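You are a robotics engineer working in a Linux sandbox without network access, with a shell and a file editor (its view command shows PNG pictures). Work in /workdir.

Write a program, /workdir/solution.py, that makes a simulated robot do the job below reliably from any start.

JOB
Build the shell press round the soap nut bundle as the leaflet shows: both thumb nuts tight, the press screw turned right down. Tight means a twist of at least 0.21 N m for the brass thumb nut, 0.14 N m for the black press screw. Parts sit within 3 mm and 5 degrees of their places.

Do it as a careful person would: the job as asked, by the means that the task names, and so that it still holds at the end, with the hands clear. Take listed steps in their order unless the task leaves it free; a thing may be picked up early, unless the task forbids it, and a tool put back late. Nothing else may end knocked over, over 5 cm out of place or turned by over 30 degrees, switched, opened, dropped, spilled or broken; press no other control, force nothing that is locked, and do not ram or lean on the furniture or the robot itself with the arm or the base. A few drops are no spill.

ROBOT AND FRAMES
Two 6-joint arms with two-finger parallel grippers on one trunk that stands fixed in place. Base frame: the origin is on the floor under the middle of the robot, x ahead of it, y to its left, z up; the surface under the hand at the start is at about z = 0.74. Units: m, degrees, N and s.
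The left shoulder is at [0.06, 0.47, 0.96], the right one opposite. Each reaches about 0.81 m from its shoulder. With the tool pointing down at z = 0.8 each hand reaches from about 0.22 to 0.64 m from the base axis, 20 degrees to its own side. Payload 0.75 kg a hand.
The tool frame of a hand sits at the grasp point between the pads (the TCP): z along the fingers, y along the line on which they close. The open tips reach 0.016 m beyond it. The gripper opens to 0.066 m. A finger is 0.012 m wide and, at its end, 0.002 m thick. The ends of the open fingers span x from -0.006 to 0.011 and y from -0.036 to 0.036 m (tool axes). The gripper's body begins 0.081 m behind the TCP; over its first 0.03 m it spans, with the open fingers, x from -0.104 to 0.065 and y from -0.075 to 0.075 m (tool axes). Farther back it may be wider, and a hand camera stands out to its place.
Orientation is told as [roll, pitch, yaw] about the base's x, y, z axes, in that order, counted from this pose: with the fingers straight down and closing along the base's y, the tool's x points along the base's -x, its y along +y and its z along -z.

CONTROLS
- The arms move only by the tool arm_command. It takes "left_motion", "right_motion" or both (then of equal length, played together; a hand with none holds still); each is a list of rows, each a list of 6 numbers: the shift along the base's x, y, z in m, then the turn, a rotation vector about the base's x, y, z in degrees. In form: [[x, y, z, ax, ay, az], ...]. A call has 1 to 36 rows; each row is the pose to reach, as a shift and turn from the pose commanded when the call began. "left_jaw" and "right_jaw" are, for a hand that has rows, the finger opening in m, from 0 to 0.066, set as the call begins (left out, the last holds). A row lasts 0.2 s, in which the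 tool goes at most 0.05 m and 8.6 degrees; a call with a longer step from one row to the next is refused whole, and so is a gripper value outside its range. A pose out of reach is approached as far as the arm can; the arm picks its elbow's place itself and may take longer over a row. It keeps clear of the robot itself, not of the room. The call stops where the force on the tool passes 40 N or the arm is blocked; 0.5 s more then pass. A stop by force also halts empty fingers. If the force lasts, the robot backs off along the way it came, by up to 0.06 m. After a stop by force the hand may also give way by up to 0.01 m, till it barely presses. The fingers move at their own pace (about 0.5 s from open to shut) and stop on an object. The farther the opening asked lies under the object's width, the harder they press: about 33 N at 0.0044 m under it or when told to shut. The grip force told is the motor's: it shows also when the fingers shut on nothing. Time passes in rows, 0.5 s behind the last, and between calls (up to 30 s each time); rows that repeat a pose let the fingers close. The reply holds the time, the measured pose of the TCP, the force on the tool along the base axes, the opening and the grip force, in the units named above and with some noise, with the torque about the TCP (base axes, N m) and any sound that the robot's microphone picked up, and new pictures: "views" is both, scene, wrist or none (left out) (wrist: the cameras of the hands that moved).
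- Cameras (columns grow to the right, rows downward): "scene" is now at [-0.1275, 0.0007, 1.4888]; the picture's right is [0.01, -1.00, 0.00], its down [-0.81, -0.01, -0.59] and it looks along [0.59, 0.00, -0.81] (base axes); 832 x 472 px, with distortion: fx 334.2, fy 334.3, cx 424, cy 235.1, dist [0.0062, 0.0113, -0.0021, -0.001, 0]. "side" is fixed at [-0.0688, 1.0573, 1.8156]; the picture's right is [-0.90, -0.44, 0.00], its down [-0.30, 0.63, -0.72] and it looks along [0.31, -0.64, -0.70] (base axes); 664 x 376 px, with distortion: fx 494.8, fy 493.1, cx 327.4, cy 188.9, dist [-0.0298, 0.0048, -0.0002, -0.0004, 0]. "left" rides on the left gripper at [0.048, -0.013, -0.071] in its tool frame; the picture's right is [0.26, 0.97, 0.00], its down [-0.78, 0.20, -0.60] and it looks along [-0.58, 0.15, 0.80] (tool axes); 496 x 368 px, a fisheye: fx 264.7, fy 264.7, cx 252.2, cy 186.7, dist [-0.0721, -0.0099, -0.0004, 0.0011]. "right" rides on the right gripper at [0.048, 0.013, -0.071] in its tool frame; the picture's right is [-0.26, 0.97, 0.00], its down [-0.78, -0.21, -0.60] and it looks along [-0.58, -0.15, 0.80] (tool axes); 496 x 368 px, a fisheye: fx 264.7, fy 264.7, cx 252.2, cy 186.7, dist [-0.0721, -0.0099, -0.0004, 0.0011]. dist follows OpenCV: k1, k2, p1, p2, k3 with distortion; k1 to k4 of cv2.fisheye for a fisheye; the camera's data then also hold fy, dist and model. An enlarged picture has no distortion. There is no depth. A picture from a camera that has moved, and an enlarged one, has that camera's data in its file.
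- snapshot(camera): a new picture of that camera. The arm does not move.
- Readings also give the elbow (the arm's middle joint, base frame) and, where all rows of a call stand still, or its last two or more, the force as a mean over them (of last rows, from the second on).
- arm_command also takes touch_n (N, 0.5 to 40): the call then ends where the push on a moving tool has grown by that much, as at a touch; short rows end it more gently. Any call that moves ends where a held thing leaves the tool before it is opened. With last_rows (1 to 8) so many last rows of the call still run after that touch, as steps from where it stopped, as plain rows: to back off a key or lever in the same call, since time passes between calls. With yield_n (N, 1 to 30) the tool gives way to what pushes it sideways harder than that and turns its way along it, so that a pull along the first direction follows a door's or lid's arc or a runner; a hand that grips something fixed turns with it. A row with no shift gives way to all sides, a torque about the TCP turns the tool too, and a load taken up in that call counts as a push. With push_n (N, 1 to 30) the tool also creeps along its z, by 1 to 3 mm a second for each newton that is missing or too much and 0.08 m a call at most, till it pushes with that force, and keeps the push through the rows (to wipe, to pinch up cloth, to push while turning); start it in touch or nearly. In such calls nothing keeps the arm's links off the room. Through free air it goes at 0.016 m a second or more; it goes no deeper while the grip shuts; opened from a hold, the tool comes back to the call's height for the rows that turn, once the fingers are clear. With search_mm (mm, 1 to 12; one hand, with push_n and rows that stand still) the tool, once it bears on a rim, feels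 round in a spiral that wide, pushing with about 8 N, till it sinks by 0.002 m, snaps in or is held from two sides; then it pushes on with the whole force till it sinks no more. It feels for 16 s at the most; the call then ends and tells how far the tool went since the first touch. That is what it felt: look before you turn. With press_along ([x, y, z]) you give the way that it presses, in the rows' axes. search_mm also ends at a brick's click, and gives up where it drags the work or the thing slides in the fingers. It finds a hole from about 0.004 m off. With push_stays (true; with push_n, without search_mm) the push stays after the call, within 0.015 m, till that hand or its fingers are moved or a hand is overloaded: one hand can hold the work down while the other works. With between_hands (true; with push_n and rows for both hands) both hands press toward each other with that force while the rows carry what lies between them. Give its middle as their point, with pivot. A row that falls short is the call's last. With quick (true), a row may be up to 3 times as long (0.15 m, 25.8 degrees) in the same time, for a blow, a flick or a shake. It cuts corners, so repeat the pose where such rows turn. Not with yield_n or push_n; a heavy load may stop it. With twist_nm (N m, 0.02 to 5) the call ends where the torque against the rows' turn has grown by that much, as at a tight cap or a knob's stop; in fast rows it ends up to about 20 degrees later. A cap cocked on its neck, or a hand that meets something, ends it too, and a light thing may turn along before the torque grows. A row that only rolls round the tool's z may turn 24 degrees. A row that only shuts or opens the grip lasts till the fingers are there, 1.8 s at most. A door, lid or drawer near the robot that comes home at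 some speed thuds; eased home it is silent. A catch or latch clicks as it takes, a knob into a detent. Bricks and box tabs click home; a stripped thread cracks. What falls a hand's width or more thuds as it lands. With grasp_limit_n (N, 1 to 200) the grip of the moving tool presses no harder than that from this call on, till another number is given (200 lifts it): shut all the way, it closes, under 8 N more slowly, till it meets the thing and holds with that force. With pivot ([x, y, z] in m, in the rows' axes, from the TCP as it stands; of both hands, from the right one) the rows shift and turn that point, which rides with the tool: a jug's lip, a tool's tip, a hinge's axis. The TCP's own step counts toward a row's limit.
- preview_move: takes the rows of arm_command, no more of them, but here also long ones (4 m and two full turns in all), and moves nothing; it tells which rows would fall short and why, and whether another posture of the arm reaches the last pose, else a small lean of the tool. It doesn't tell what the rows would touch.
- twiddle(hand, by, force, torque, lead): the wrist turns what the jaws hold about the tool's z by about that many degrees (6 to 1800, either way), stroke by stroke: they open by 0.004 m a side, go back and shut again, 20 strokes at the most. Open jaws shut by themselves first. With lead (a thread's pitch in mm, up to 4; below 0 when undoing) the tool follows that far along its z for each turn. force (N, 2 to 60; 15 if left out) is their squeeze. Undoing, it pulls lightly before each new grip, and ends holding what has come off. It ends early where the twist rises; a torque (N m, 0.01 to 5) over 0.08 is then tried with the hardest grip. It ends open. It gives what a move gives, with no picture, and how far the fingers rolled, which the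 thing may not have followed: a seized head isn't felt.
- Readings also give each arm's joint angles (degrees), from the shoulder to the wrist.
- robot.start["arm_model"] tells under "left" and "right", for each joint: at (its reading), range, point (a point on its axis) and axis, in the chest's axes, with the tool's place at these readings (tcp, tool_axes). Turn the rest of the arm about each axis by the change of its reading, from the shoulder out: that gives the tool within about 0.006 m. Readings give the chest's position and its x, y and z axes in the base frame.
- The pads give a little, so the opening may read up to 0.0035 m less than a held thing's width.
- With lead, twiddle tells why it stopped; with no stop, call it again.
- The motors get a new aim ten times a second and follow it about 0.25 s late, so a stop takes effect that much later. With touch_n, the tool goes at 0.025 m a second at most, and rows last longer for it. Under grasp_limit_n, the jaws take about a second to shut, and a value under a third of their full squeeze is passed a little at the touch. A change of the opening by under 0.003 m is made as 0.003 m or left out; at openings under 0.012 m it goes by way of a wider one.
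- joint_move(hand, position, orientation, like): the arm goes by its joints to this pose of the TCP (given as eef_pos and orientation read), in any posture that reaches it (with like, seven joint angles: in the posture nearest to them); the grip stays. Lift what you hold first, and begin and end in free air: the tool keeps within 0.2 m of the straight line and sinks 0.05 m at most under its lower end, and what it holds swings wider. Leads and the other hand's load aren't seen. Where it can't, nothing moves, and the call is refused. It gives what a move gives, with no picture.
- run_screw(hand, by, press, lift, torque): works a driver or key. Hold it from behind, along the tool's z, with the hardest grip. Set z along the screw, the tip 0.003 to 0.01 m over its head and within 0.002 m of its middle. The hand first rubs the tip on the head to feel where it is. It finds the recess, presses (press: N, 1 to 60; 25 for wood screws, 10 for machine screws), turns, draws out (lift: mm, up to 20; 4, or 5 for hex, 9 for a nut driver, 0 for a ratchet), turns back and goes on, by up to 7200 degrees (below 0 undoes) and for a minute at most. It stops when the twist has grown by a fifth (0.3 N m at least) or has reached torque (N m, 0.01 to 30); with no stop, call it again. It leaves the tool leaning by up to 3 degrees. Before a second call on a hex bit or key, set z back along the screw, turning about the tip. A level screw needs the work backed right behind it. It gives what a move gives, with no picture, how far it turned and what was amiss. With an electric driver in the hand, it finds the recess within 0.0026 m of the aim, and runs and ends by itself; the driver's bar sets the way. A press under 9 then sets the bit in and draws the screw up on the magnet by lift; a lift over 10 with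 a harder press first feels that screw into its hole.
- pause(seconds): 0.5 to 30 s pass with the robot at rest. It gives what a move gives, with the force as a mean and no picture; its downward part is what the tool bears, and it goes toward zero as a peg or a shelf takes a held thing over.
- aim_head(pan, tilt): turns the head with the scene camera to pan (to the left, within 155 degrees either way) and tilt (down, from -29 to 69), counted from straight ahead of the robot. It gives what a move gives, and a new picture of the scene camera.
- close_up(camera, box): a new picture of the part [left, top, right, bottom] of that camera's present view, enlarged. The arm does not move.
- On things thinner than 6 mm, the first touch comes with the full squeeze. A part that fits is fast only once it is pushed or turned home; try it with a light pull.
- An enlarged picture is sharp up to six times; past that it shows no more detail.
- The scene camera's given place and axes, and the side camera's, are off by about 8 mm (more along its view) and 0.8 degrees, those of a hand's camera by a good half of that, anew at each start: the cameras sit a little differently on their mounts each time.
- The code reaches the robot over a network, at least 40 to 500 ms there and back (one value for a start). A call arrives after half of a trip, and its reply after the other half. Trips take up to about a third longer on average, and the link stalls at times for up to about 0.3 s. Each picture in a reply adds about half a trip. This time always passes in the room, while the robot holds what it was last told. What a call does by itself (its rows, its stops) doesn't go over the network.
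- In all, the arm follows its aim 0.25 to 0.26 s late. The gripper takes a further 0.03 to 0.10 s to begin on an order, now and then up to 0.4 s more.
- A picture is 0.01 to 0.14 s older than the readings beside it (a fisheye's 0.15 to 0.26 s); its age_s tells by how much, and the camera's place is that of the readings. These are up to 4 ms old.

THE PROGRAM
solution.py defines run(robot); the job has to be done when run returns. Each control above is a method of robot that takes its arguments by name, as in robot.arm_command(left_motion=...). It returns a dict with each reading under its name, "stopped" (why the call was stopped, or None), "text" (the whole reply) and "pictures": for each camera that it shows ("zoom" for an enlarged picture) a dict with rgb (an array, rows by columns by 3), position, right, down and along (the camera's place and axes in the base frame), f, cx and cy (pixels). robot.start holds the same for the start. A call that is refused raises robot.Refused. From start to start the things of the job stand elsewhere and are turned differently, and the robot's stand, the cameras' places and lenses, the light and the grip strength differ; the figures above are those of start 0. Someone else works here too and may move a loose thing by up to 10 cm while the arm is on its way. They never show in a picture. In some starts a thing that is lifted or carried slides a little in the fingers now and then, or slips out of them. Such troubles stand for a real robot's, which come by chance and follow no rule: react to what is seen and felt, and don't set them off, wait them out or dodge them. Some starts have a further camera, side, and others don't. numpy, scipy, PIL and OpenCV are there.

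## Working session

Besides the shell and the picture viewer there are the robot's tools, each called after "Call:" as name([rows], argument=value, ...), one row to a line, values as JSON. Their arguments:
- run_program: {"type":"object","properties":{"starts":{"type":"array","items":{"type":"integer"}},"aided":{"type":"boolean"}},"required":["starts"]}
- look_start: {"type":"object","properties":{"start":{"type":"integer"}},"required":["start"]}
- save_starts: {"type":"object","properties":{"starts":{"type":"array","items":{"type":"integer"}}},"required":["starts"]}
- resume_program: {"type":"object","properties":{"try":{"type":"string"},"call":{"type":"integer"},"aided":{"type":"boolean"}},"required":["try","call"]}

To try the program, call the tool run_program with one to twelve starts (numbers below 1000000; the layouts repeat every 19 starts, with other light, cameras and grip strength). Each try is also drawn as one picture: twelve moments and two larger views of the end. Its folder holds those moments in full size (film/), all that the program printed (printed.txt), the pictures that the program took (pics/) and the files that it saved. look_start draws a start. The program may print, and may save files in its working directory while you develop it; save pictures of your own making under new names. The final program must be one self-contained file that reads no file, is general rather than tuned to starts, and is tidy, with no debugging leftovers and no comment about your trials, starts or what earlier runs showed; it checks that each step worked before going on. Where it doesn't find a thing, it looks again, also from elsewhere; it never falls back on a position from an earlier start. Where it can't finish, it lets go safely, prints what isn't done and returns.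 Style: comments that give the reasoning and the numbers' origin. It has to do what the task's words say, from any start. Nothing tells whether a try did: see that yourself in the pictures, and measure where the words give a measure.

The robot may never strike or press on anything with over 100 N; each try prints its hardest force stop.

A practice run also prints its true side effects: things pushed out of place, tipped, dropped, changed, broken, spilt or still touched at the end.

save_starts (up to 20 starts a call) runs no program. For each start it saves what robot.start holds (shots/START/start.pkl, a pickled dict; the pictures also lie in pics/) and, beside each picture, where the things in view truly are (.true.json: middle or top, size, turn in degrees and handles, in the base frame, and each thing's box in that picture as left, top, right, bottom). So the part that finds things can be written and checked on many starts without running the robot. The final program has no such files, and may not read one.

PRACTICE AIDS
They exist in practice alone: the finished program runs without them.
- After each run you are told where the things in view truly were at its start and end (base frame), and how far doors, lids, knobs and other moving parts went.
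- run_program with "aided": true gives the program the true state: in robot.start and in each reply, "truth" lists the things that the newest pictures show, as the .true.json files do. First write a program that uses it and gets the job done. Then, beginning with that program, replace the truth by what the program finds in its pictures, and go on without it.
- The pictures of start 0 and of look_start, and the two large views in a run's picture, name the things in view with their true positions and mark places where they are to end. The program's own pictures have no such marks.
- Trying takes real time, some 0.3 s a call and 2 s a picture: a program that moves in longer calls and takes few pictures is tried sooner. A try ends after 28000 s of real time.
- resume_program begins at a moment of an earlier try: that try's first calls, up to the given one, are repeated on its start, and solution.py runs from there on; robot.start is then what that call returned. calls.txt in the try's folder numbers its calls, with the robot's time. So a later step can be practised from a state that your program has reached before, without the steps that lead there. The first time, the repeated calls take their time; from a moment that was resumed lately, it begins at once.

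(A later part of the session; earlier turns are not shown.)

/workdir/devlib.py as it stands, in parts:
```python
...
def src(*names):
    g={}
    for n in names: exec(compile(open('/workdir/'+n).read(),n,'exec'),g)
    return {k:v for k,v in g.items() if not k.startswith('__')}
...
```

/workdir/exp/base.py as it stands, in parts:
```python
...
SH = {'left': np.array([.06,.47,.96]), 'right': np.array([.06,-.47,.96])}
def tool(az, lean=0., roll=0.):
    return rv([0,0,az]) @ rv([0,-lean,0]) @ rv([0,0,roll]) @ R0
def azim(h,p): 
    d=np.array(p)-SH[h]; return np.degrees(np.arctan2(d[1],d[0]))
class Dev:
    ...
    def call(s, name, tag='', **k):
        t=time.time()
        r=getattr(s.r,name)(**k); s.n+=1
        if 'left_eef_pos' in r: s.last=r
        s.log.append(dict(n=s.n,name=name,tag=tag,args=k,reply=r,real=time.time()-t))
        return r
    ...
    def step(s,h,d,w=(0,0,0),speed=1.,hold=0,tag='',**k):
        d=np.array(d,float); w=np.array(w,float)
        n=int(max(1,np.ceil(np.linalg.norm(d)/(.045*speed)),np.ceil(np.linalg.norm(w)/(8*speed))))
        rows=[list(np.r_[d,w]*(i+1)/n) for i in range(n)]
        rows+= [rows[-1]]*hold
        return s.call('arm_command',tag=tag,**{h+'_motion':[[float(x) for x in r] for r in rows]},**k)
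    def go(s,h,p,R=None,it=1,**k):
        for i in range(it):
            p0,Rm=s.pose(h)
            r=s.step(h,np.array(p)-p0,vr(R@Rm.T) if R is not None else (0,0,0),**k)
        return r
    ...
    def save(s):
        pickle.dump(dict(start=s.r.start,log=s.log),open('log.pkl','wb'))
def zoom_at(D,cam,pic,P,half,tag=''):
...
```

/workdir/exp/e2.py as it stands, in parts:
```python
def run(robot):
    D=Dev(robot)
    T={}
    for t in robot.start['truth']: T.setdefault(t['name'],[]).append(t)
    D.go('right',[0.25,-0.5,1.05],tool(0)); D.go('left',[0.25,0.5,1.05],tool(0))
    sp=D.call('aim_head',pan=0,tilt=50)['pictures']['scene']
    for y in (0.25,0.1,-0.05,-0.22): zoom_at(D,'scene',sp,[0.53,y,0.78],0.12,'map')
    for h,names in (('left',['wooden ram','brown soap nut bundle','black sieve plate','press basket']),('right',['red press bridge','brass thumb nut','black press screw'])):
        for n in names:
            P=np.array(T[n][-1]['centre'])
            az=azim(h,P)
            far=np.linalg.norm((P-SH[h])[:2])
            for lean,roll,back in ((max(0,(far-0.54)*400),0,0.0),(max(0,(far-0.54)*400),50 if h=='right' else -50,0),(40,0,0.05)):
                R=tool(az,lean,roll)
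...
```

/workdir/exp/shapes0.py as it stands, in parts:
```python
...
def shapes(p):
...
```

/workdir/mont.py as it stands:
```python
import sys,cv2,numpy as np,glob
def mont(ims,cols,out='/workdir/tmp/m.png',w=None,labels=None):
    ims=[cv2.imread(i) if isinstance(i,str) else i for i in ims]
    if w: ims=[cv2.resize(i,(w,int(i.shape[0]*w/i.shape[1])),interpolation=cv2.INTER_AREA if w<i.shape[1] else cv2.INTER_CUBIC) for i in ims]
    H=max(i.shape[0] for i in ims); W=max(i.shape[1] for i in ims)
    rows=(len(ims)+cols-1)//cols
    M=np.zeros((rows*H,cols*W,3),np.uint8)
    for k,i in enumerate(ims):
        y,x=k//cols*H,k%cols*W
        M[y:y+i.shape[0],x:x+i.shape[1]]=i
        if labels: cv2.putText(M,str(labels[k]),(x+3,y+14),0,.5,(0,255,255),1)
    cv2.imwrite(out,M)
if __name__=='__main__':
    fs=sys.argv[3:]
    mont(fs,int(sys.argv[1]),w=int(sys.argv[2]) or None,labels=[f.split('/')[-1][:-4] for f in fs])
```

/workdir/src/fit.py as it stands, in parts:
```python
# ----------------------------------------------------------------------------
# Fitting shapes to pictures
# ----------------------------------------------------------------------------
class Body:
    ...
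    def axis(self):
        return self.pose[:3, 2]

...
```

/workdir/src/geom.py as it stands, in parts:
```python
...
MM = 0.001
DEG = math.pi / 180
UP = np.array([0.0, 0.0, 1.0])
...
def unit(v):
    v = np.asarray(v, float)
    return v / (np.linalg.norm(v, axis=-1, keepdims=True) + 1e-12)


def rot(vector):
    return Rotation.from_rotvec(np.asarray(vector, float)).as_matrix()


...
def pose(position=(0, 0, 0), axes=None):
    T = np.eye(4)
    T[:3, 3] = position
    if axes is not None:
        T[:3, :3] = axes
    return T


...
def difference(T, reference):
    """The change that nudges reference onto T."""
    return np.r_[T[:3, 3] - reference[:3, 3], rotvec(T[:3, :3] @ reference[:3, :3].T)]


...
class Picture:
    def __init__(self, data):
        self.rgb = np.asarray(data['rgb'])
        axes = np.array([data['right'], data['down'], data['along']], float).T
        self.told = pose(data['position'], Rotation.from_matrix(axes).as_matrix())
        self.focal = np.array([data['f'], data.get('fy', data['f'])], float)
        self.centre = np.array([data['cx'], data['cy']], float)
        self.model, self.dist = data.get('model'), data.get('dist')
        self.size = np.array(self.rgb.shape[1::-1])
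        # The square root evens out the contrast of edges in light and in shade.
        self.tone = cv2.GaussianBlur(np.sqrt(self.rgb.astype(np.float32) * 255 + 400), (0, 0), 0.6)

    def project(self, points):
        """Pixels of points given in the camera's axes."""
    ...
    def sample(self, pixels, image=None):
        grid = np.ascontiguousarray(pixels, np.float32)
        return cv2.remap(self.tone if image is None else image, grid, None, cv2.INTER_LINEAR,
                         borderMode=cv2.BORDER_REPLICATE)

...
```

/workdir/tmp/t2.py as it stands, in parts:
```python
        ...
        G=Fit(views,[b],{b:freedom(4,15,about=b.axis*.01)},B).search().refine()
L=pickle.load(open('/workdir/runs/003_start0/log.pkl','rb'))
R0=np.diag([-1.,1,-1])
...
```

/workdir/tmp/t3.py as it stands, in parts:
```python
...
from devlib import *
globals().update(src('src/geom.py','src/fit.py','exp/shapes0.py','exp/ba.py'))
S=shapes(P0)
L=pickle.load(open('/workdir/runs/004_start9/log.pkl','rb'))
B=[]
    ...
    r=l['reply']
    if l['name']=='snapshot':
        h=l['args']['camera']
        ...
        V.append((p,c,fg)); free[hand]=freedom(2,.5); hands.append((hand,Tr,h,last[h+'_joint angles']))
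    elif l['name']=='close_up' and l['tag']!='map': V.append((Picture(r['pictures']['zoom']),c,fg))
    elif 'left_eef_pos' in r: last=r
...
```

View /workdir/tmp/m.png

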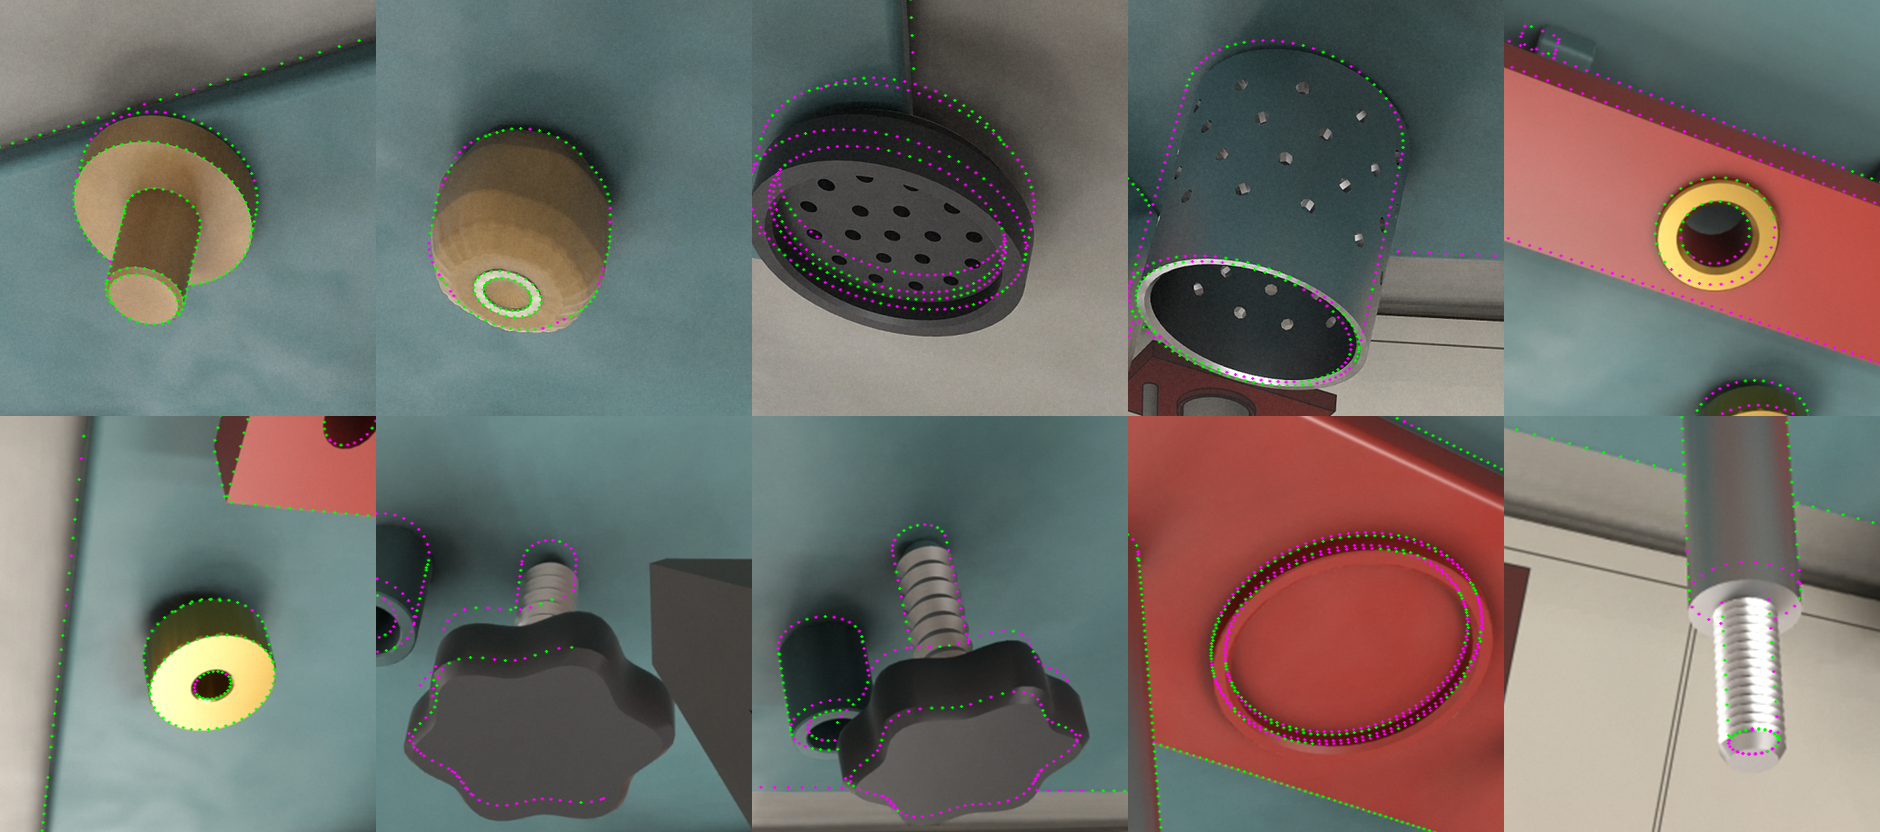

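```bash
cd /workdir; cat > tmp/t4.py <<'EOF'
import sys; sys.path.insert(0,'/workdir')
from devlib import *
globals().update(src('src/geom.py'))
def cmp(a,z):
    A=Picture(a); Z=Picture(z)
    H,W=Z.rgb.shape[:2]
    u,v=np.meshgrid(np.arange(W),np.arange(H))
    d=np.stack([(u-Z.centre[0])/Z.focal[0],(v-Z.centre[1])/Z.focal[1],0*u+1.],-1)
    w=A.sample(A.project(d),A.rgb)
    k=Z.focal[0]/A.focal[0]
    g1=cv2.cvtColor(w,cv2.COLOR_RGB2GRAY).astype(np.float32); g2=cv2.GaussianBlur(cv2.cvtColor(Z.rgb,cv2.COLOR_RGB2GRAY).astype(np.float32),(0,0),k*.7)
    M=np.eye(2,3,dtype=np.float32)
    try: cc,M=cv2.findTransformECC(g2,g1,M,cv2.MOTION_AFFINE,(3,100,1e-6),None,5)
    except Exception as e: return None
    c=np.array([W/2,H/2,1]); sh=M@c-c[:2]
    return A.project(d[H//2,W//2]).round(),round(k,1),sh/k,(np.diag(M)-1)*100,round(cc,3),difference(Z.told,A.told)/np.repeat([MM,DEG],3),a['age_s']
for run in ('003_start0','004_start9'):
    L=pickle.load(open(f'/workdir/runs/{run}/log.pkl','rb'))
    for l in L['log']:
        if l['name'] in('snapshot','aim_head'): last=l['reply']['pictures']
        if l['name']=='close_up' and l['args']['camera'] in last and l['tag']!='grip': print(l['n'],l['args']['camera'],*(cmp(last[l['args']['camera']],l['reply']['pictures']['zoom']) or []))
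EOF
python3 tmp/t4.py
```

```text
3 scene [435. 245.] 3.1 [-0.27 -0.49] [-0.09 -0.37] 0.99 [ 0.  0.  0.  0. -0. -0.] 0.033
94 right [249. 173.] 2.2 [-0.58 -0.49] [-0.01 -0.2 ] 0.997 [ 0.  0.  0.  0.  0. -0.] 0.183
4 scene [332. 220.] 5.6 [-0.21 -0.5 ] [-0.07 -0.85] 0.985 [ 0.  0.  0. -0. -0. -0.] 0.054
5 scene [387. 220.] 5.4 [-0.3  -0.49] [ 0.04 -0.67] 0.97 [ 0.    0.    0.   -0.    0.   -0.01] 0.054
6 scene [443. 220.] 5.4 [-0.27 -0.4 ] [-0.06 -0.42] 0.975 [ 0.    0.    0.   -0.    0.   -0.01] 0.054
7 scene [505. 220.] 5.5 [-0.36 -0.34] [-0.23 -0.15] 0.982 [ 0.    0.    0.   -0.    0.   -0.01] 0.054
12 left [238. 138.] 3.4 [-0.57 -2.14] [-0.28 -2.54] 0.983 [ 0.    0.   -0.2  -0.01 -0.01 -0.  ] 0.208
17 left [231. 141.] 3.4 [ 0.5  -4.28] [ 1.03 -4.08] 0.985 [ 0.1   0.    0.   -0.01 -0.01  0.  ] 0.218
22 left [256.  55.] 3.4 [-0.46 -0.1 ] [0.32 0.57] 0.976 [ 0.1   0.1  -0.1   0.02 -0.02 -0.04] 0.224
27 left [235. 140.] 3.4 [-0.02 -4.63] [ 0.21 -2.8 ] 0.971 [ 0.1   0.   -0.1  -0.02 -0.03 -0.  ] 0.217
32 left [231. 143.] 3.5 [-0.33 -3.37] [-0.13 -2.55] 0.98 [ 0.    0.   -0.1  -0.01 -0.03 -0.  ] 0.213
37 left [256.  63.] 3.5 [-0.67 -0.49] [-0.98 -0.13] 0.98 [ 0.    0.    0.    0.01  0.   -0.01] 0.213
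42 left [242.  96.] 3.2 [ 1.44 -6.81] [-0.07 -0.75] 0.98 [ 0.   -0.1   0.   -0.   -0.03 -0.01] 0.223
47 left [181. 119.] 3.2 [ 1.36 -7.3 ] [-3.35  2.38] 0.972 [ 0.    0.   -0.3  -0.   -0.04  0.01] 0.219
52 left [249.  85.] 3.6 [ 0.57 -7.68] [0.77 1.36] 0.991 [ 0.   -0.2  -0.1  -0.1  -0.01  0.09] 0.215
57 left [258.  49.] 2.6 [ 2.18 -7.93] [-0.09  4.07] 0.967 [ 0.1   0.    0.   -0.03 -0.04  0.01] 0.201
62 left [131.  99.] 2.5 [ 0.43 -0.64] [-0.3  -0.13] 0.98 [ 0.   -0.1  -0.1  -0.07 -0.02  0.05] 0.198
67 left [252.  86.] 3.7 [-1.54 -1.6 ] [0.08 0.83] 0.97 [-0.1   0.   -0.1  -0.07  0.05  0.08] 0.218
74 right [268. 141.] 3.5 [-0.7  -2.11] [-0.43 -0.39] 0.985 [ 0.    0.    0.    0.01 -0.01  0.  ] 0.175
79 right [269. 143.] 3.5 [-0.69 -3.88] [-2.5 -2.3] 0.97 [ 0.    0.   -0.1   0.01 -0.01  0.  ] 0.204
84 right [249.  62.] 3.5 [-0.58 -0.67] [-0.2   0.17] 0.985 [ 0.   0.  -0.1 -0.   0.  -0. ] 0.185
89 right [268. 143.] 3.5 [-0.79 -3.59] [-2.46 -0.69] 0.989 [ 0.    0.   -0.3  -0.01  0.01 -0.  ] 0.174
94 right [272. 144.] 3.5 [-1.41 -3.37] [-1.17 -2.63] 0.982 [ 0.    0.2  -0.4   0.   -0.03 -0.02] 0.194
99 right [247.  53.] 3.4 [-0.36 -0.77] [-1.09  0.42] 0.989 [ 0.    0.    0.   -0.    0.01  0.  ] 0.181
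104 right [255.  99.] 3.3 [-0.61 -3.45] [-1.24  1.07] 0.987 [ 0.1   0.   -0.5  -0.01  0.02 -0.  ] 0.177
109 right [325. 119.] 3.2 [-0.83 -3.05] [-1.05 -1.89] 0.972 [ 0.    0.   -0.4   0.   -0.02 -0.02] 0.186
114 right [255.  86.] 3.7 [-0.72 -3.03] [-1.11  1.22] 0.978 [ 0.1   0.   -0.1   0.05 -0.   -0.05] 0.173
119 right [270. 129.] 4.9 [-0.7  -1.38] [ 0.03 -0.55] 0.952 [ 0.    0.   -0.1  -0.04  0.03 -0.  ] 0.202
120 right [226. 201.] 7.0 [-1.03 -2.42] [0.05 0.21] 0.981 [ 0.    0.1  -0.1  -0.04  0.03 -0.  ] 0.202
124 right [249.  57.] 3.7 [-0.17 -0.13] [ 0.4 -0. ] 0.961 [-0.1 -0.1 -0.1 -0.   0.   0. ] 0.193
125 right [209. 144.] 7.0 [-0.52 -0.47] [0.19 0.57] 0.971 [-0.1 -0.1 -0.1 -0.   0.   0. ] 0.193
129 right [349.  93.] 3.7 [-0.46 -0.63] [-0.26  0.01] 0.985 [0.   0.1  0.   0.01 0.   0.  ] 0.205
130 right [315. 187.] 7.0 [-0.82 -1.39] [-0.24  0.13] 0.985 [ 0.    0.1  -0.1   0.01  0.01  0.01] 0.205
```

```bash
cd /workdir
sed -i "s|self.centre = np.array(\[data\['cx'\], data\['cy'\]\], float)|self.centre = np.array([data['cx'], data['cy']]) - 0.5  # told from the first pixel's corner|" src/geom.py
cat > src/kin.py <<'EOF'


# ----------------------------------------------------------------------------
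# The arms
# ----------------------------------------------------------------------------

DOWN = np.diag([-1.0, 1.0, -1.0])  # the tool's axes at orientation [0, 0, 0]


def tool_axes(azimuth, lean=0.0, roll=0.0):
    """Fingers leaning out of the vertical towards azimuth, then rolled about their own axis."""
    return rot(UP * azimuth) @ rot([0, -lean, 0]) @ rot(UP * roll) @ DOWN


class Linkage:
    """Shoulder yaw and pitch, elbow, and a three-axis wrist, sized from the robot's arm model."""

    def __init__(self, model, chest):
        points = np.array(model['point']) + chest
        self.shoulder, elbow, wrist = points[1], points[3], points[5]
        self.upper = np.linalg.norm(elbow - self.shoulder)
        self.fore = np.linalg.norm(wrist - elbow)
        self.hand = np.linalg.norm(np.array(model['tcp']) + chest - wrist)

    def wrist(self, T):
        return T[:3, 3] - self.hand * T[:3, 2]

    def stretch(self, T):
        """How far the wrist is from the shoulder, as a share of the straight arm."""
        return np.linalg.norm(self.wrist(T) - self.shoulder) / (self.upper + self.fore)

    def posture(self, T):
        """The elbow's place, and the six joint axes with a point on each."""
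        wrist = self.wrist(T)
        span = wrist - self.shoulder
        length = min(np.linalg.norm(span), 0.998 * (self.upper + self.fore))
        side = unit(np.cross(UP, span))
        rise = math.acos(np.clip((self.upper ** 2 + length ** 2 - self.fore ** 2) / (2 * self.upper * length), -1, 1))
        elbow = self.shoulder + self.upper * rot(-side * rise) @ unit(span)
        forearm = unit(wrist - elbow)
        pitch = unit(np.cross(forearm, T[:3, 2]) + 0.02 * side)
        if pitch @ side < 0:
            pitch = -pitch
        axes = np.array([UP, side, side, forearm, pitch, T[:3, 2]])
        return elbow, axes, np.array([self.shoulder, self.shoulder, elbow, wrist, wrist, wrist])

    def jacobian(self, T):
        _, axes, points = self.posture(T)
        return np.c_[np.cross(axes, T[:3, 3] - points), axes].T

    def joint_change(self, T, change):
        """The joint angles that make this small change of the tool; damped where the wrist is straight."""
        J = self.jacobian(T)
        weights = np.repeat([1.0, self.hand], 3)
        J = J * weights[:, None]
        return np.linalg.solve(J.T @ J + 0.004 ** 2 * np.eye(6), J.T @ (change * weights))

    def wrist_angles(self, T):
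        """Forearm roll, wrist pitch and tool roll."""
        _, (_, side, _, forearm, pitch, along), _ = self.posture(T)

        def turn(a, b, axis):
            return math.atan2(np.cross(a, b) @ axis, a @ b)
        return turn(side, pitch, forearm), turn(forearm, along, pitch), turn(pitch, T[:3, 1], along)
EOF
cat > exp/e3.py <<'EOF'
def run(robot):
    D=Dev(robot)
    K={h:Linkage(robot.start['arm_model'][h],np.array([0,0,.96])) for h in SH}
    def M(h): return pose(*D.pose(h))
    def dq(h,A,B): return K[h].joint_change(A,difference(B,A))/DEG
    np.set_printoptions(precision=2,suppress=True,linewidth=170)
    D.go('right',[0.25,-0.5,1.05],tool(0)); D.go('left',[0.25,0.5,1.05],tool(0))
    sp=D.call('aim_head',pan=0,tilt=50)['pictures']['scene']
    D.call('pause',seconds=.5)
    for y in (0.25,0.1,-0.05,-0.22): zoom_at(D,'scene',sp,[0.53,y,0.78],0.12,'map')
    for h,sg in (('right',-1),('left',1)):
        for P,lean in (([.30,.3*sg,.95],0),([.30,0.02*sg,.82],0),([.30,0.0,.93],0),([.55,.2*sg,.9],25)):
            D.go(h,[*D.pose(h)[0][:2],0.97]); D.go(h,[*P[:2],0.97],tool(azim(h,P),lean)); D.go(h,P,tool(azim(h,P),lean),hold=2)
            pat=np.array([1,-1,1,1,1,1])*2*DEG
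            res=[]
            for s in (1,-1,1,-1):
                A=M(h); c=K[h].jacobian(A)@(pat*s)
                D.step(h,c[:3],c[3:]/DEG,hold=3)
                res.append((pat*s/DEG-dq(h,A,M(h)))*np.sign(pat*s)/2)
            print(h,P,'half play',res[1],res[2],res[3])
        # fingers against the table
        D.go(h,[*D.pose(h)[0][:2],0.97]); D.go(h,[.30,.42*sg,.9],tool(0,-10))
        for j in (0.066,0.045,0.025,0.008):
            D.step(h,[0,0,0],hold=4,**{h+'_jaw':j})
            D.call('close_up',camera=h,box=[120,70,390,290] ,tag='finger')
        D.call('snapshot',camera=h,tag='finger')
        P=[.42,.16*sg,.95]
        D.go(h,[.3,.42*sg,.97],**{h+'_jaw':.066}); D.go(h,P,tool(azim(h,P),0,-105),it=2)
        for i in range(7):
            R=D.pose(h)[1]
            D.step(h,[0,0,0],-R[:,2]*30,hold=4); D.call('snapshot',camera=h,tag='roll')
        D.go(h,P,tool(azim(h,P)),it=2)
        for d in ([3,0,0],[3,0,0],[-3,0,0],[-3,0,0],[-3,0,0],[0,3,0],[0,3,0],[0,-3,0],[0,-3,0],[0,-3,0],[0,0,8],[0,0,8],[0,0,-8],[0,0,-8],[0,0,-8]):
            D.step(h,np.array(d)*MM,hold=3); D.call('snapshot',camera=h,tag='small')
        D.go(h,[0.25,0.5*sg,1.05],tool(0))
    D.save()
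EOF
cat src/geom.py src/kin.py exp/base.py exp/e3.py > solution.py
```

```text
(no output)
```

Call:
run_program(starts=[9,28,47])

```text
start 9: the program ran to its end; ended at 205 s after 186 calls; force stops 0; side effects: none; picture: runs/005_start9/film.png
truly, at the start (base frame, m): red press frame middle [0.545, 0.02, 0.823], turned -90.0 degrees; drip cup middle [0.658, 0.099, 0.77], turned 179.0 degrees; black sieve plate middle [0.639, 0.318, 0.756], turned 44.0 degrees; press basket middle [0.632, 0.174, 0.772], turned -79.0 degrees; brown soap nut bundle middle [0.487, 0.226, 0.763], turned -64.0 degrees; wooden ram middle [0.402, 0.17, 0.763], turned 178.0 degrees; red press bridge middle [0.445, -0.18, 0.765], turned -90.0 degrees; brass thumb nut middle [0.497, -0.147, 0.755], turned -150.0 degrees; brass thumb nut middle [0.508, -0.251, 0.755], turned 87.0 degrees; black press screw middle [0.578, -0.166, 0.773], turned 52.0 degrees; teal parts board middle [0.53, 0.02, 0.755], turned -90.0 degrees
truly, at the end (base frame, m): red press frame middle [0.545, 0.02, 0.823], turned -90.0 degrees; drip cup middle [0.658, 0.099, 0.77], turned 179.0 degrees; black sieve plate middle [0.639, 0.318, 0.756], turned 44.0 degrees; press basket middle [0.632, 0.174, 0.772], turned -79.0 degrees; brown soap nut bundle middle [0.487, 0.226, 0.763], turned -64.0 degrees; wooden ram middle [0.402, 0.17, 0.763], turned 178.0 degrees; red press bridge middle [0.445, -0.18, 0.765], turned -90.0 degrees; brass thumb nut middle [0.497, -0.147, 0.755], turned -150.0 degrees; brass thumb nut middle [0.508, -0.251, 0.755], turned 87.0 degrees; black press screw middle [0.578, -0.166, 0.773], turned 52.0 degrees; teal t-shirt middle [0.511, 0.593,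 0.772], its own corners (two of the hem, then the upper outer ends) [[0.515, 0.514, 0.741], [0.507, 0.586, 0.741], [0.609, 0.642, 0.741], [0.434, 0.538, 0.741]], the middle of its top edge [0.534, 0.677, 0.745], 20% lying open
right [0.3, -0.3, 0.95] half play [0.06 0.36 0.28 0.3  0.33 0.05] [0.07 0.35 0.32 0.13 0.3  0.14] [-0.04  0.41  0.32  0.19  0.35 -0.01]
right [0.3, -0.02, 0.82] half play [-0.06  0.74  0.22  0.13  0.43  0.2 ] [-0.16  0.79  0.32  0.27  0.34  0.1 ] [-0.08  0.63  0.06  0.13  0.53  0.13]
right [0.3, 0.0, 0.93] half play [-0.03  0.77  0.46  0.07  0.17  0.18] [-0.03  0.82  0.41  0.09  0.26  0.14] [-0.12  0.86  0.43  0.31  0.23  0.02]
right [0.55, -0.2, 0.9] half play [-0.09  0.94  0.58  0.13 -0.29 -0.06] [-0.15  0.8   0.4   0.15 -0.22 -0.04] [-0.15  0.81  0.4   0.14  0.21  0.08]
left [0.3, 0.3, 0.95] half play [0.17 0.34 0.39 0.19 0.15 0.19] [0.32 0.38 0.4  0.01 0.2  0.44] [0.29 0.43 0.37 0.14 0.26 0.28]
left [0.3, 0.02, 0.82] half play [-0.05  0.74  0.33  0.17  0.23 -0.01] [-0.1   0.78  0.41  0.26 -0.02  0.06] [-0.11  0.75  0.32  0.17  0.19  0.07]
left [0.3, 0.0, 0.93] half play [-0.04  0.96  0.66  0.11 -0.1   0.15] [-0.14  0.86  0.56  0.3  -0.09 -0.04] [-0.15  0.71  0.32  0.31  0.3  -0.01]
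left [0.55, 0.2, 0.9] half play [-0.14  0.82  0.51  0.49  0.18 -0.02] [-0.08  0.74  0.39  0.44  0.22 -0.05] [-0.03  0.86  0.63  0.24  0.05 -0.02]

start 28: the program ran to its end; ended at 219 s after 186 calls; force stops 0; side effects: none; picture: runs/005_start28/film.png
truly, at the start (base frame, m): red press frame middle [0.545, 0.02, 0.823], turned -90.0 degrees; drip cup middle [0.658, 0.099, 0.77], turned 179.0 degrees; black sieve plate middle [0.639, 0.318, 0.756], turned 44.0 degrees; press basket middle [0.632, 0.174, 0.772], turned -79.0 degrees; brown soap nut bundle middle [0.487, 0.226, 0.763], turned -64.0 degrees; wooden ram middle [0.402, 0.17, 0.763], turned 178.0 degrees; red press bridge middle [0.445, -0.18, 0.765], turned -90.0 degrees; brass thumb nut middle [0.497, -0.147, 0.755], turned -150.0 degrees; brass thumb nut middle [0.508, -0.251, 0.755], turned 87.0 degrees; black press screw middle [0.578, -0.166, 0.773], turned 52.0 degrees; teal parts board middle [0.53, 0.02, 0.755], turned -90.0 degrees
truly, at the end (base frame, m): red press frame middle [0.545, 0.02, 0.823], turned -90.0 degrees; drip cup middle [0.658, 0.099, 0.77], turned 179.0 degrees; black sieve plate middle [0.639, 0.318, 0.756], turned 44.0 degrees; press basket middle [0.632, 0.174, 0.772], turned -79.0 degrees; brown soap nut bundle middle [0.487, 0.226, 0.763], turned -64.0 degrees; wooden ram middle [0.402, 0.17, 0.763], turned 178.0 degrees; red press bridge middle [0.445, -0.18, 0.765], turned -90.0 degrees; brass thumb nut middle [0.497, -0.147, 0.755], turned -150.0 degrees; brass thumb nut middle [0.508, -0.251, 0.755], turned 87.0 degrees; black press screw middle [0.578, -0.166, 0.773], turned 52.0 degrees; teal t-shirt middle [0.51, 0.593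, 0.772], its own corners (two of the hem, then the upper outer ends) [[0.515, 0.514, 0.741], [0.507, 0.586, 0.741], [0.609, 0.643, 0.741], [0.434, 0.538, 0.741]], the middle of its top edge [0.533, 0.677, 0.745], 20% lying open
right [0.3, -0.3, 0.95] half play [0.09 0.34 0.31 0.3  0.28 0.13] [0.2  0.39 0.36 0.13 0.29 0.22] [0.05 0.5  0.44 0.09 0.27 0.12]
right [0.3, -0.02, 0.82] half play [-0.07  0.79  0.35  0.23  0.19  0.12] [-0.07  0.76  0.3   0.27  0.26  0.17] [-0.1   0.9   0.58  0.24  0.07  0.09]
right [0.3, 0.0, 0.93] half play [-0.1   0.98  0.63  0.13 -0.13  0.05] [-0.12  1.    0.64  0.19 -0.08  0.05] [-0.15  0.93  0.51  0.29  0.13 -0.05]
right [0.55, -0.2, 0.9] half play [-0.05  0.83  0.44  0.13  0.26  0.23] [-0.06  0.82  0.46  0.03  0.19  0.18] [-0.07  0.79  0.37  0.16  0.26  0.05]
left [0.3, 0.3, 0.95] half play [0.15 0.38 0.42 0.18 0.13 0.02] [0.12 0.38 0.44 0.18 0.15 0.17] [0.12 0.47 0.41 0.13 0.22 0.16]
left [0.3, 0.02, 0.82] half play [-0.01  0.84  0.49  0.12  0.1   0.19] [-0.09  0.72  0.33  0.15 -0.    0.12] [-0.15  0.85  0.61  0.27 -0.19  0.04]
left [0.3, 0.0, 0.93] half play [-0.08  0.86  0.47  0.15  0.04  0.08] [-0.06  0.74  0.26  0.19  0.18  0.11] [-0.08  0.9   0.51  0.15  0.1   0.09]
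left [0.55, 0.2, 0.9] half play [-0.07  0.65  0.26  0.45  0.36 -0.15] [-0.19  0.72  0.32  0.52  0.12 -0.34] [-0.08  0.92  0.53  0.29  0.11 -0.06]

start 47: the program ran to its end; ended at 261 s after 186 calls; force stops 0; side effects: none; picture: runs/005_start47/film.png
truly, at the start (base frame, m): red press frame middle [0.545, 0.02, 0.823], turned -90.0 degrees; drip cup middle [0.658, 0.099, 0.77], turned 179.0 degrees; black sieve plate middle [0.639, 0.318, 0.756], turned 44.0 degrees; press basket middle [0.632, 0.174, 0.772], turned -79.0 degrees; brown soap nut bundle middle [0.487, 0.226, 0.763], turned -64.0 degrees; wooden ram middle [0.402, 0.17, 0.763], turned 178.0 degrees; red press bridge middle [0.445, -0.18, 0.765], turned -90.0 degrees; brass thumb nut middle [0.497, -0.147, 0.755], turned -150.0 degrees; brass thumb nut middle [0.508, -0.251, 0.755], turned 87.0 degrees; black press screw middle [0.578, -0.166, 0.773], turned 52.0 degrees; teal parts board middle [0.53, 0.02, 0.755], turned -90.0 degrees
truly, at the end (base frame, m): red press frame middle [0.545, 0.02, 0.823], turned -90.0 degrees; drip cup middle [0.658, 0.099, 0.77], turned 179.0 degrees; black sieve plate middle [0.639, 0.318, 0.756], turned 44.0 degrees; press basket middle [0.632, 0.174, 0.772], turned -79.0 degrees; brown soap nut bundle middle [0.487, 0.226, 0.763], turned -64.0 degrees; wooden ram middle [0.402, 0.17, 0.763], turned 178.0 degrees; red press bridge middle [0.445, -0.18, 0.765], turned -90.0 degrees; brass thumb nut middle [0.497, -0.147, 0.755], turned -150.0 degrees; brass thumb nut middle [0.508, -0.251, 0.755], turned 87.0 degrees; black press screw middle [0.578, -0.166, 0.773], turned 52.0 degrees; teal t-shirt middle [0.511,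 0.593, 0.772], its own corners (two of the hem, then the upper outer ends) [[0.515, 0.514, 0.741], [0.507, 0.586, 0.741], [0.609, 0.642, 0.741], [0.434, 0.538, 0.741]], the middle of its top edge [0.534, 0.677, 0.745], 20% lying open
right [0.3, -0.3, 0.95] half play [0.06 0.39 0.28 0.24 0.41 0.08] [0.11 0.46 0.6  0.12 0.12 0.18] [0.04 0.46 0.45 0.13 0.08 0.09]
right [0.3, -0.02, 0.82] half play [-0.07  0.64  0.02  0.18  0.58  0.13] [-0.1   0.8   0.28  0.26  0.48  0.11] [0.01 0.81 0.39 0.13 0.32 0.26]
right [0.3, 0.0, 0.93] half play [-0.19  1.01  0.88  0.26 -0.22 -0.02] [-0.25  0.86  0.31  0.36  0.26 -0.06] [-0.26  0.83  0.45  0.3   0.14 -0.07]
right [0.55, -0.2, 0.9] half play [-0.2   0.64  0.11  0.23  0.32 -0.2 ] [ 0.03  0.74  0.47  0.03 -0.15  0.12] [ 0.02  0.75  0.37 -0.    0.12  0.24]
left [0.3, 0.3, 0.95] half play [0.3  0.33 0.23 0.18 0.27 0.08] [ 0.15  0.42  0.51  0.17  0.09 -0.05] [0.06 0.44 0.5  0.18 0.11 0.09]
left [0.3, 0.02, 0.82] half play [0.01 0.6  0.25 0.18 0.16 0.12] [-0.12  0.73  0.43  0.38  0.16  0.03] [-0.05  0.86  0.65  0.46 -0.05  0.04]
left [0.3, 0.0, 0.93] half play [-0.08  0.92  0.58  0.31  0.23  0.02] [-0.01  0.78  0.42  0.14  0.06  0.05] [ 0.05  0.57 -0.04  0.16  0.32  0.15]
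left [0.55, 0.2, 0.9] half play [-0.04  0.58  0.22  0.41  0.33 -0.13] [-0.    0.81  0.27  0.25  0.32 -0.06] [-0.06  0.63  0.39  0.37  0.08 -0.18]
```

```bash
cd /workdir; ls runs; cat runs/00[67]*/printed.txt | head -20
```

```text
002_start0
003_start0
004_start9
005_start28
005_start47
005_start9cat: 'runs/00[67]*/printed.txt': No such file or directory
```

```bash
cd /workdir && ls -la . src exp tmp runs | head -120
```

```text
.:
total 72
drwxr-xr-x  9 agent agent  4096 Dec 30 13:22 .
drwxr-xr-x 22 root  root   4096 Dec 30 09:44 ..
-rw-r--r--  1 agent agent  1333 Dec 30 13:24 devlib.py
drwxr-xr-x  2 agent agent  4096 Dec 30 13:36 exp
-rw-r--r--  1 agent agent   798 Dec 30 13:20 mont.py
drwxr-xr-x  2 agent agent  4096 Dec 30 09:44 pics
drwxr-xr-x  8 agent agent  4096 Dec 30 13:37 runs
drwxr-xr-x 21 agent agent  4096 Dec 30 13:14 shots
-rw-r--r--  1 agent agent 20804 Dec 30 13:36 solution.py
drwxr-xr-x  2 agent agent  4096 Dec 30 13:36 src
drwxr-xr-x  3 agent agent  4096 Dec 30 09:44 start0
drwxr-xr-x  2 agent agent  4096 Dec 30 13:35 tmp

exp:
total 32
drwxr-xr-x 2 agent agent 4096 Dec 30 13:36 .
drwxr-xr-x 9 agent agent 4096 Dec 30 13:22 ..
-rw-r--r-- 1 agent agent 2350 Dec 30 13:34 ba.py
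-rw-r--r-- 1 agent agent 2434 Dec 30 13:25 base.py
-rw-r--r-- 1 agent agent 1396 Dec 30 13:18 e1.py
-rw-r--r-- 1 agent agent 2717 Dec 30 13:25 e2.py
-rw-r--r-- 1 agent agent 2062 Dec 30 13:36 e3.py
-rw-r--r-- 1 agent agent 3838 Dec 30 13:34 shapes0.py

runs:
total 32
drwxr-xr-x 8 agent agent 4096 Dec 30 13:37 .
drwxr-xr-x 9 agent agent 4096 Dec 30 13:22 ..
drwxr-xr-x 4 agent agent 4096 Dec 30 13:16 002_start0
drwxr-xr-x 4 agent agent 4096 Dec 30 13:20 003_start0
drwxr-xr-x 4 agent agent 4096 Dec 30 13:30 004_start9
drwxr-xr-x 4 agent agent 4096 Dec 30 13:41 005_start28
drwxr-xr-x 4 agent agent 4096 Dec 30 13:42 005_start47
drwxr-xr-x 4 agent agent 4096 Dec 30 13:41 005_start9

src:
total 40
drwxr-xr-x 2 agent agent  4096 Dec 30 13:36 .
drwxr-xr-x 9 agent agent  4096 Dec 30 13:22 ..
-rw-r--r-- 1 agent agent  9965 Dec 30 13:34 fit.py
-rw-r--r-- 1 agent agent 13471 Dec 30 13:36 geom.py
-rw-r--r-- 1 agent agent  2837 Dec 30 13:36 kin.py

tmp:
total 3828
drwxr-xr-x 2 agent agent    4096 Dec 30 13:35 .
drwxr-xr-x 9 agent agent    4096 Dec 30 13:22 ..
-rw-r--r-- 1 agent agent   12937 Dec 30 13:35 ba9.pkl
-rw-r--r-- 1 agent agent 1978256 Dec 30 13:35 m.png
-rw-r--r-- 1 agent agent 1899118 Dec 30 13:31 m2.png
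-rw-r--r-- 1 agent agent    1204 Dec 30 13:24 t1.py
-rw-r--r-- 1 agent agent    1826 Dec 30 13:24 t2.py
-rw-r--r-- 1 agent agent    2320 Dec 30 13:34 t3.py
-rw-r--r-- 1 agent agent    1252 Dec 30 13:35 t4.py
```

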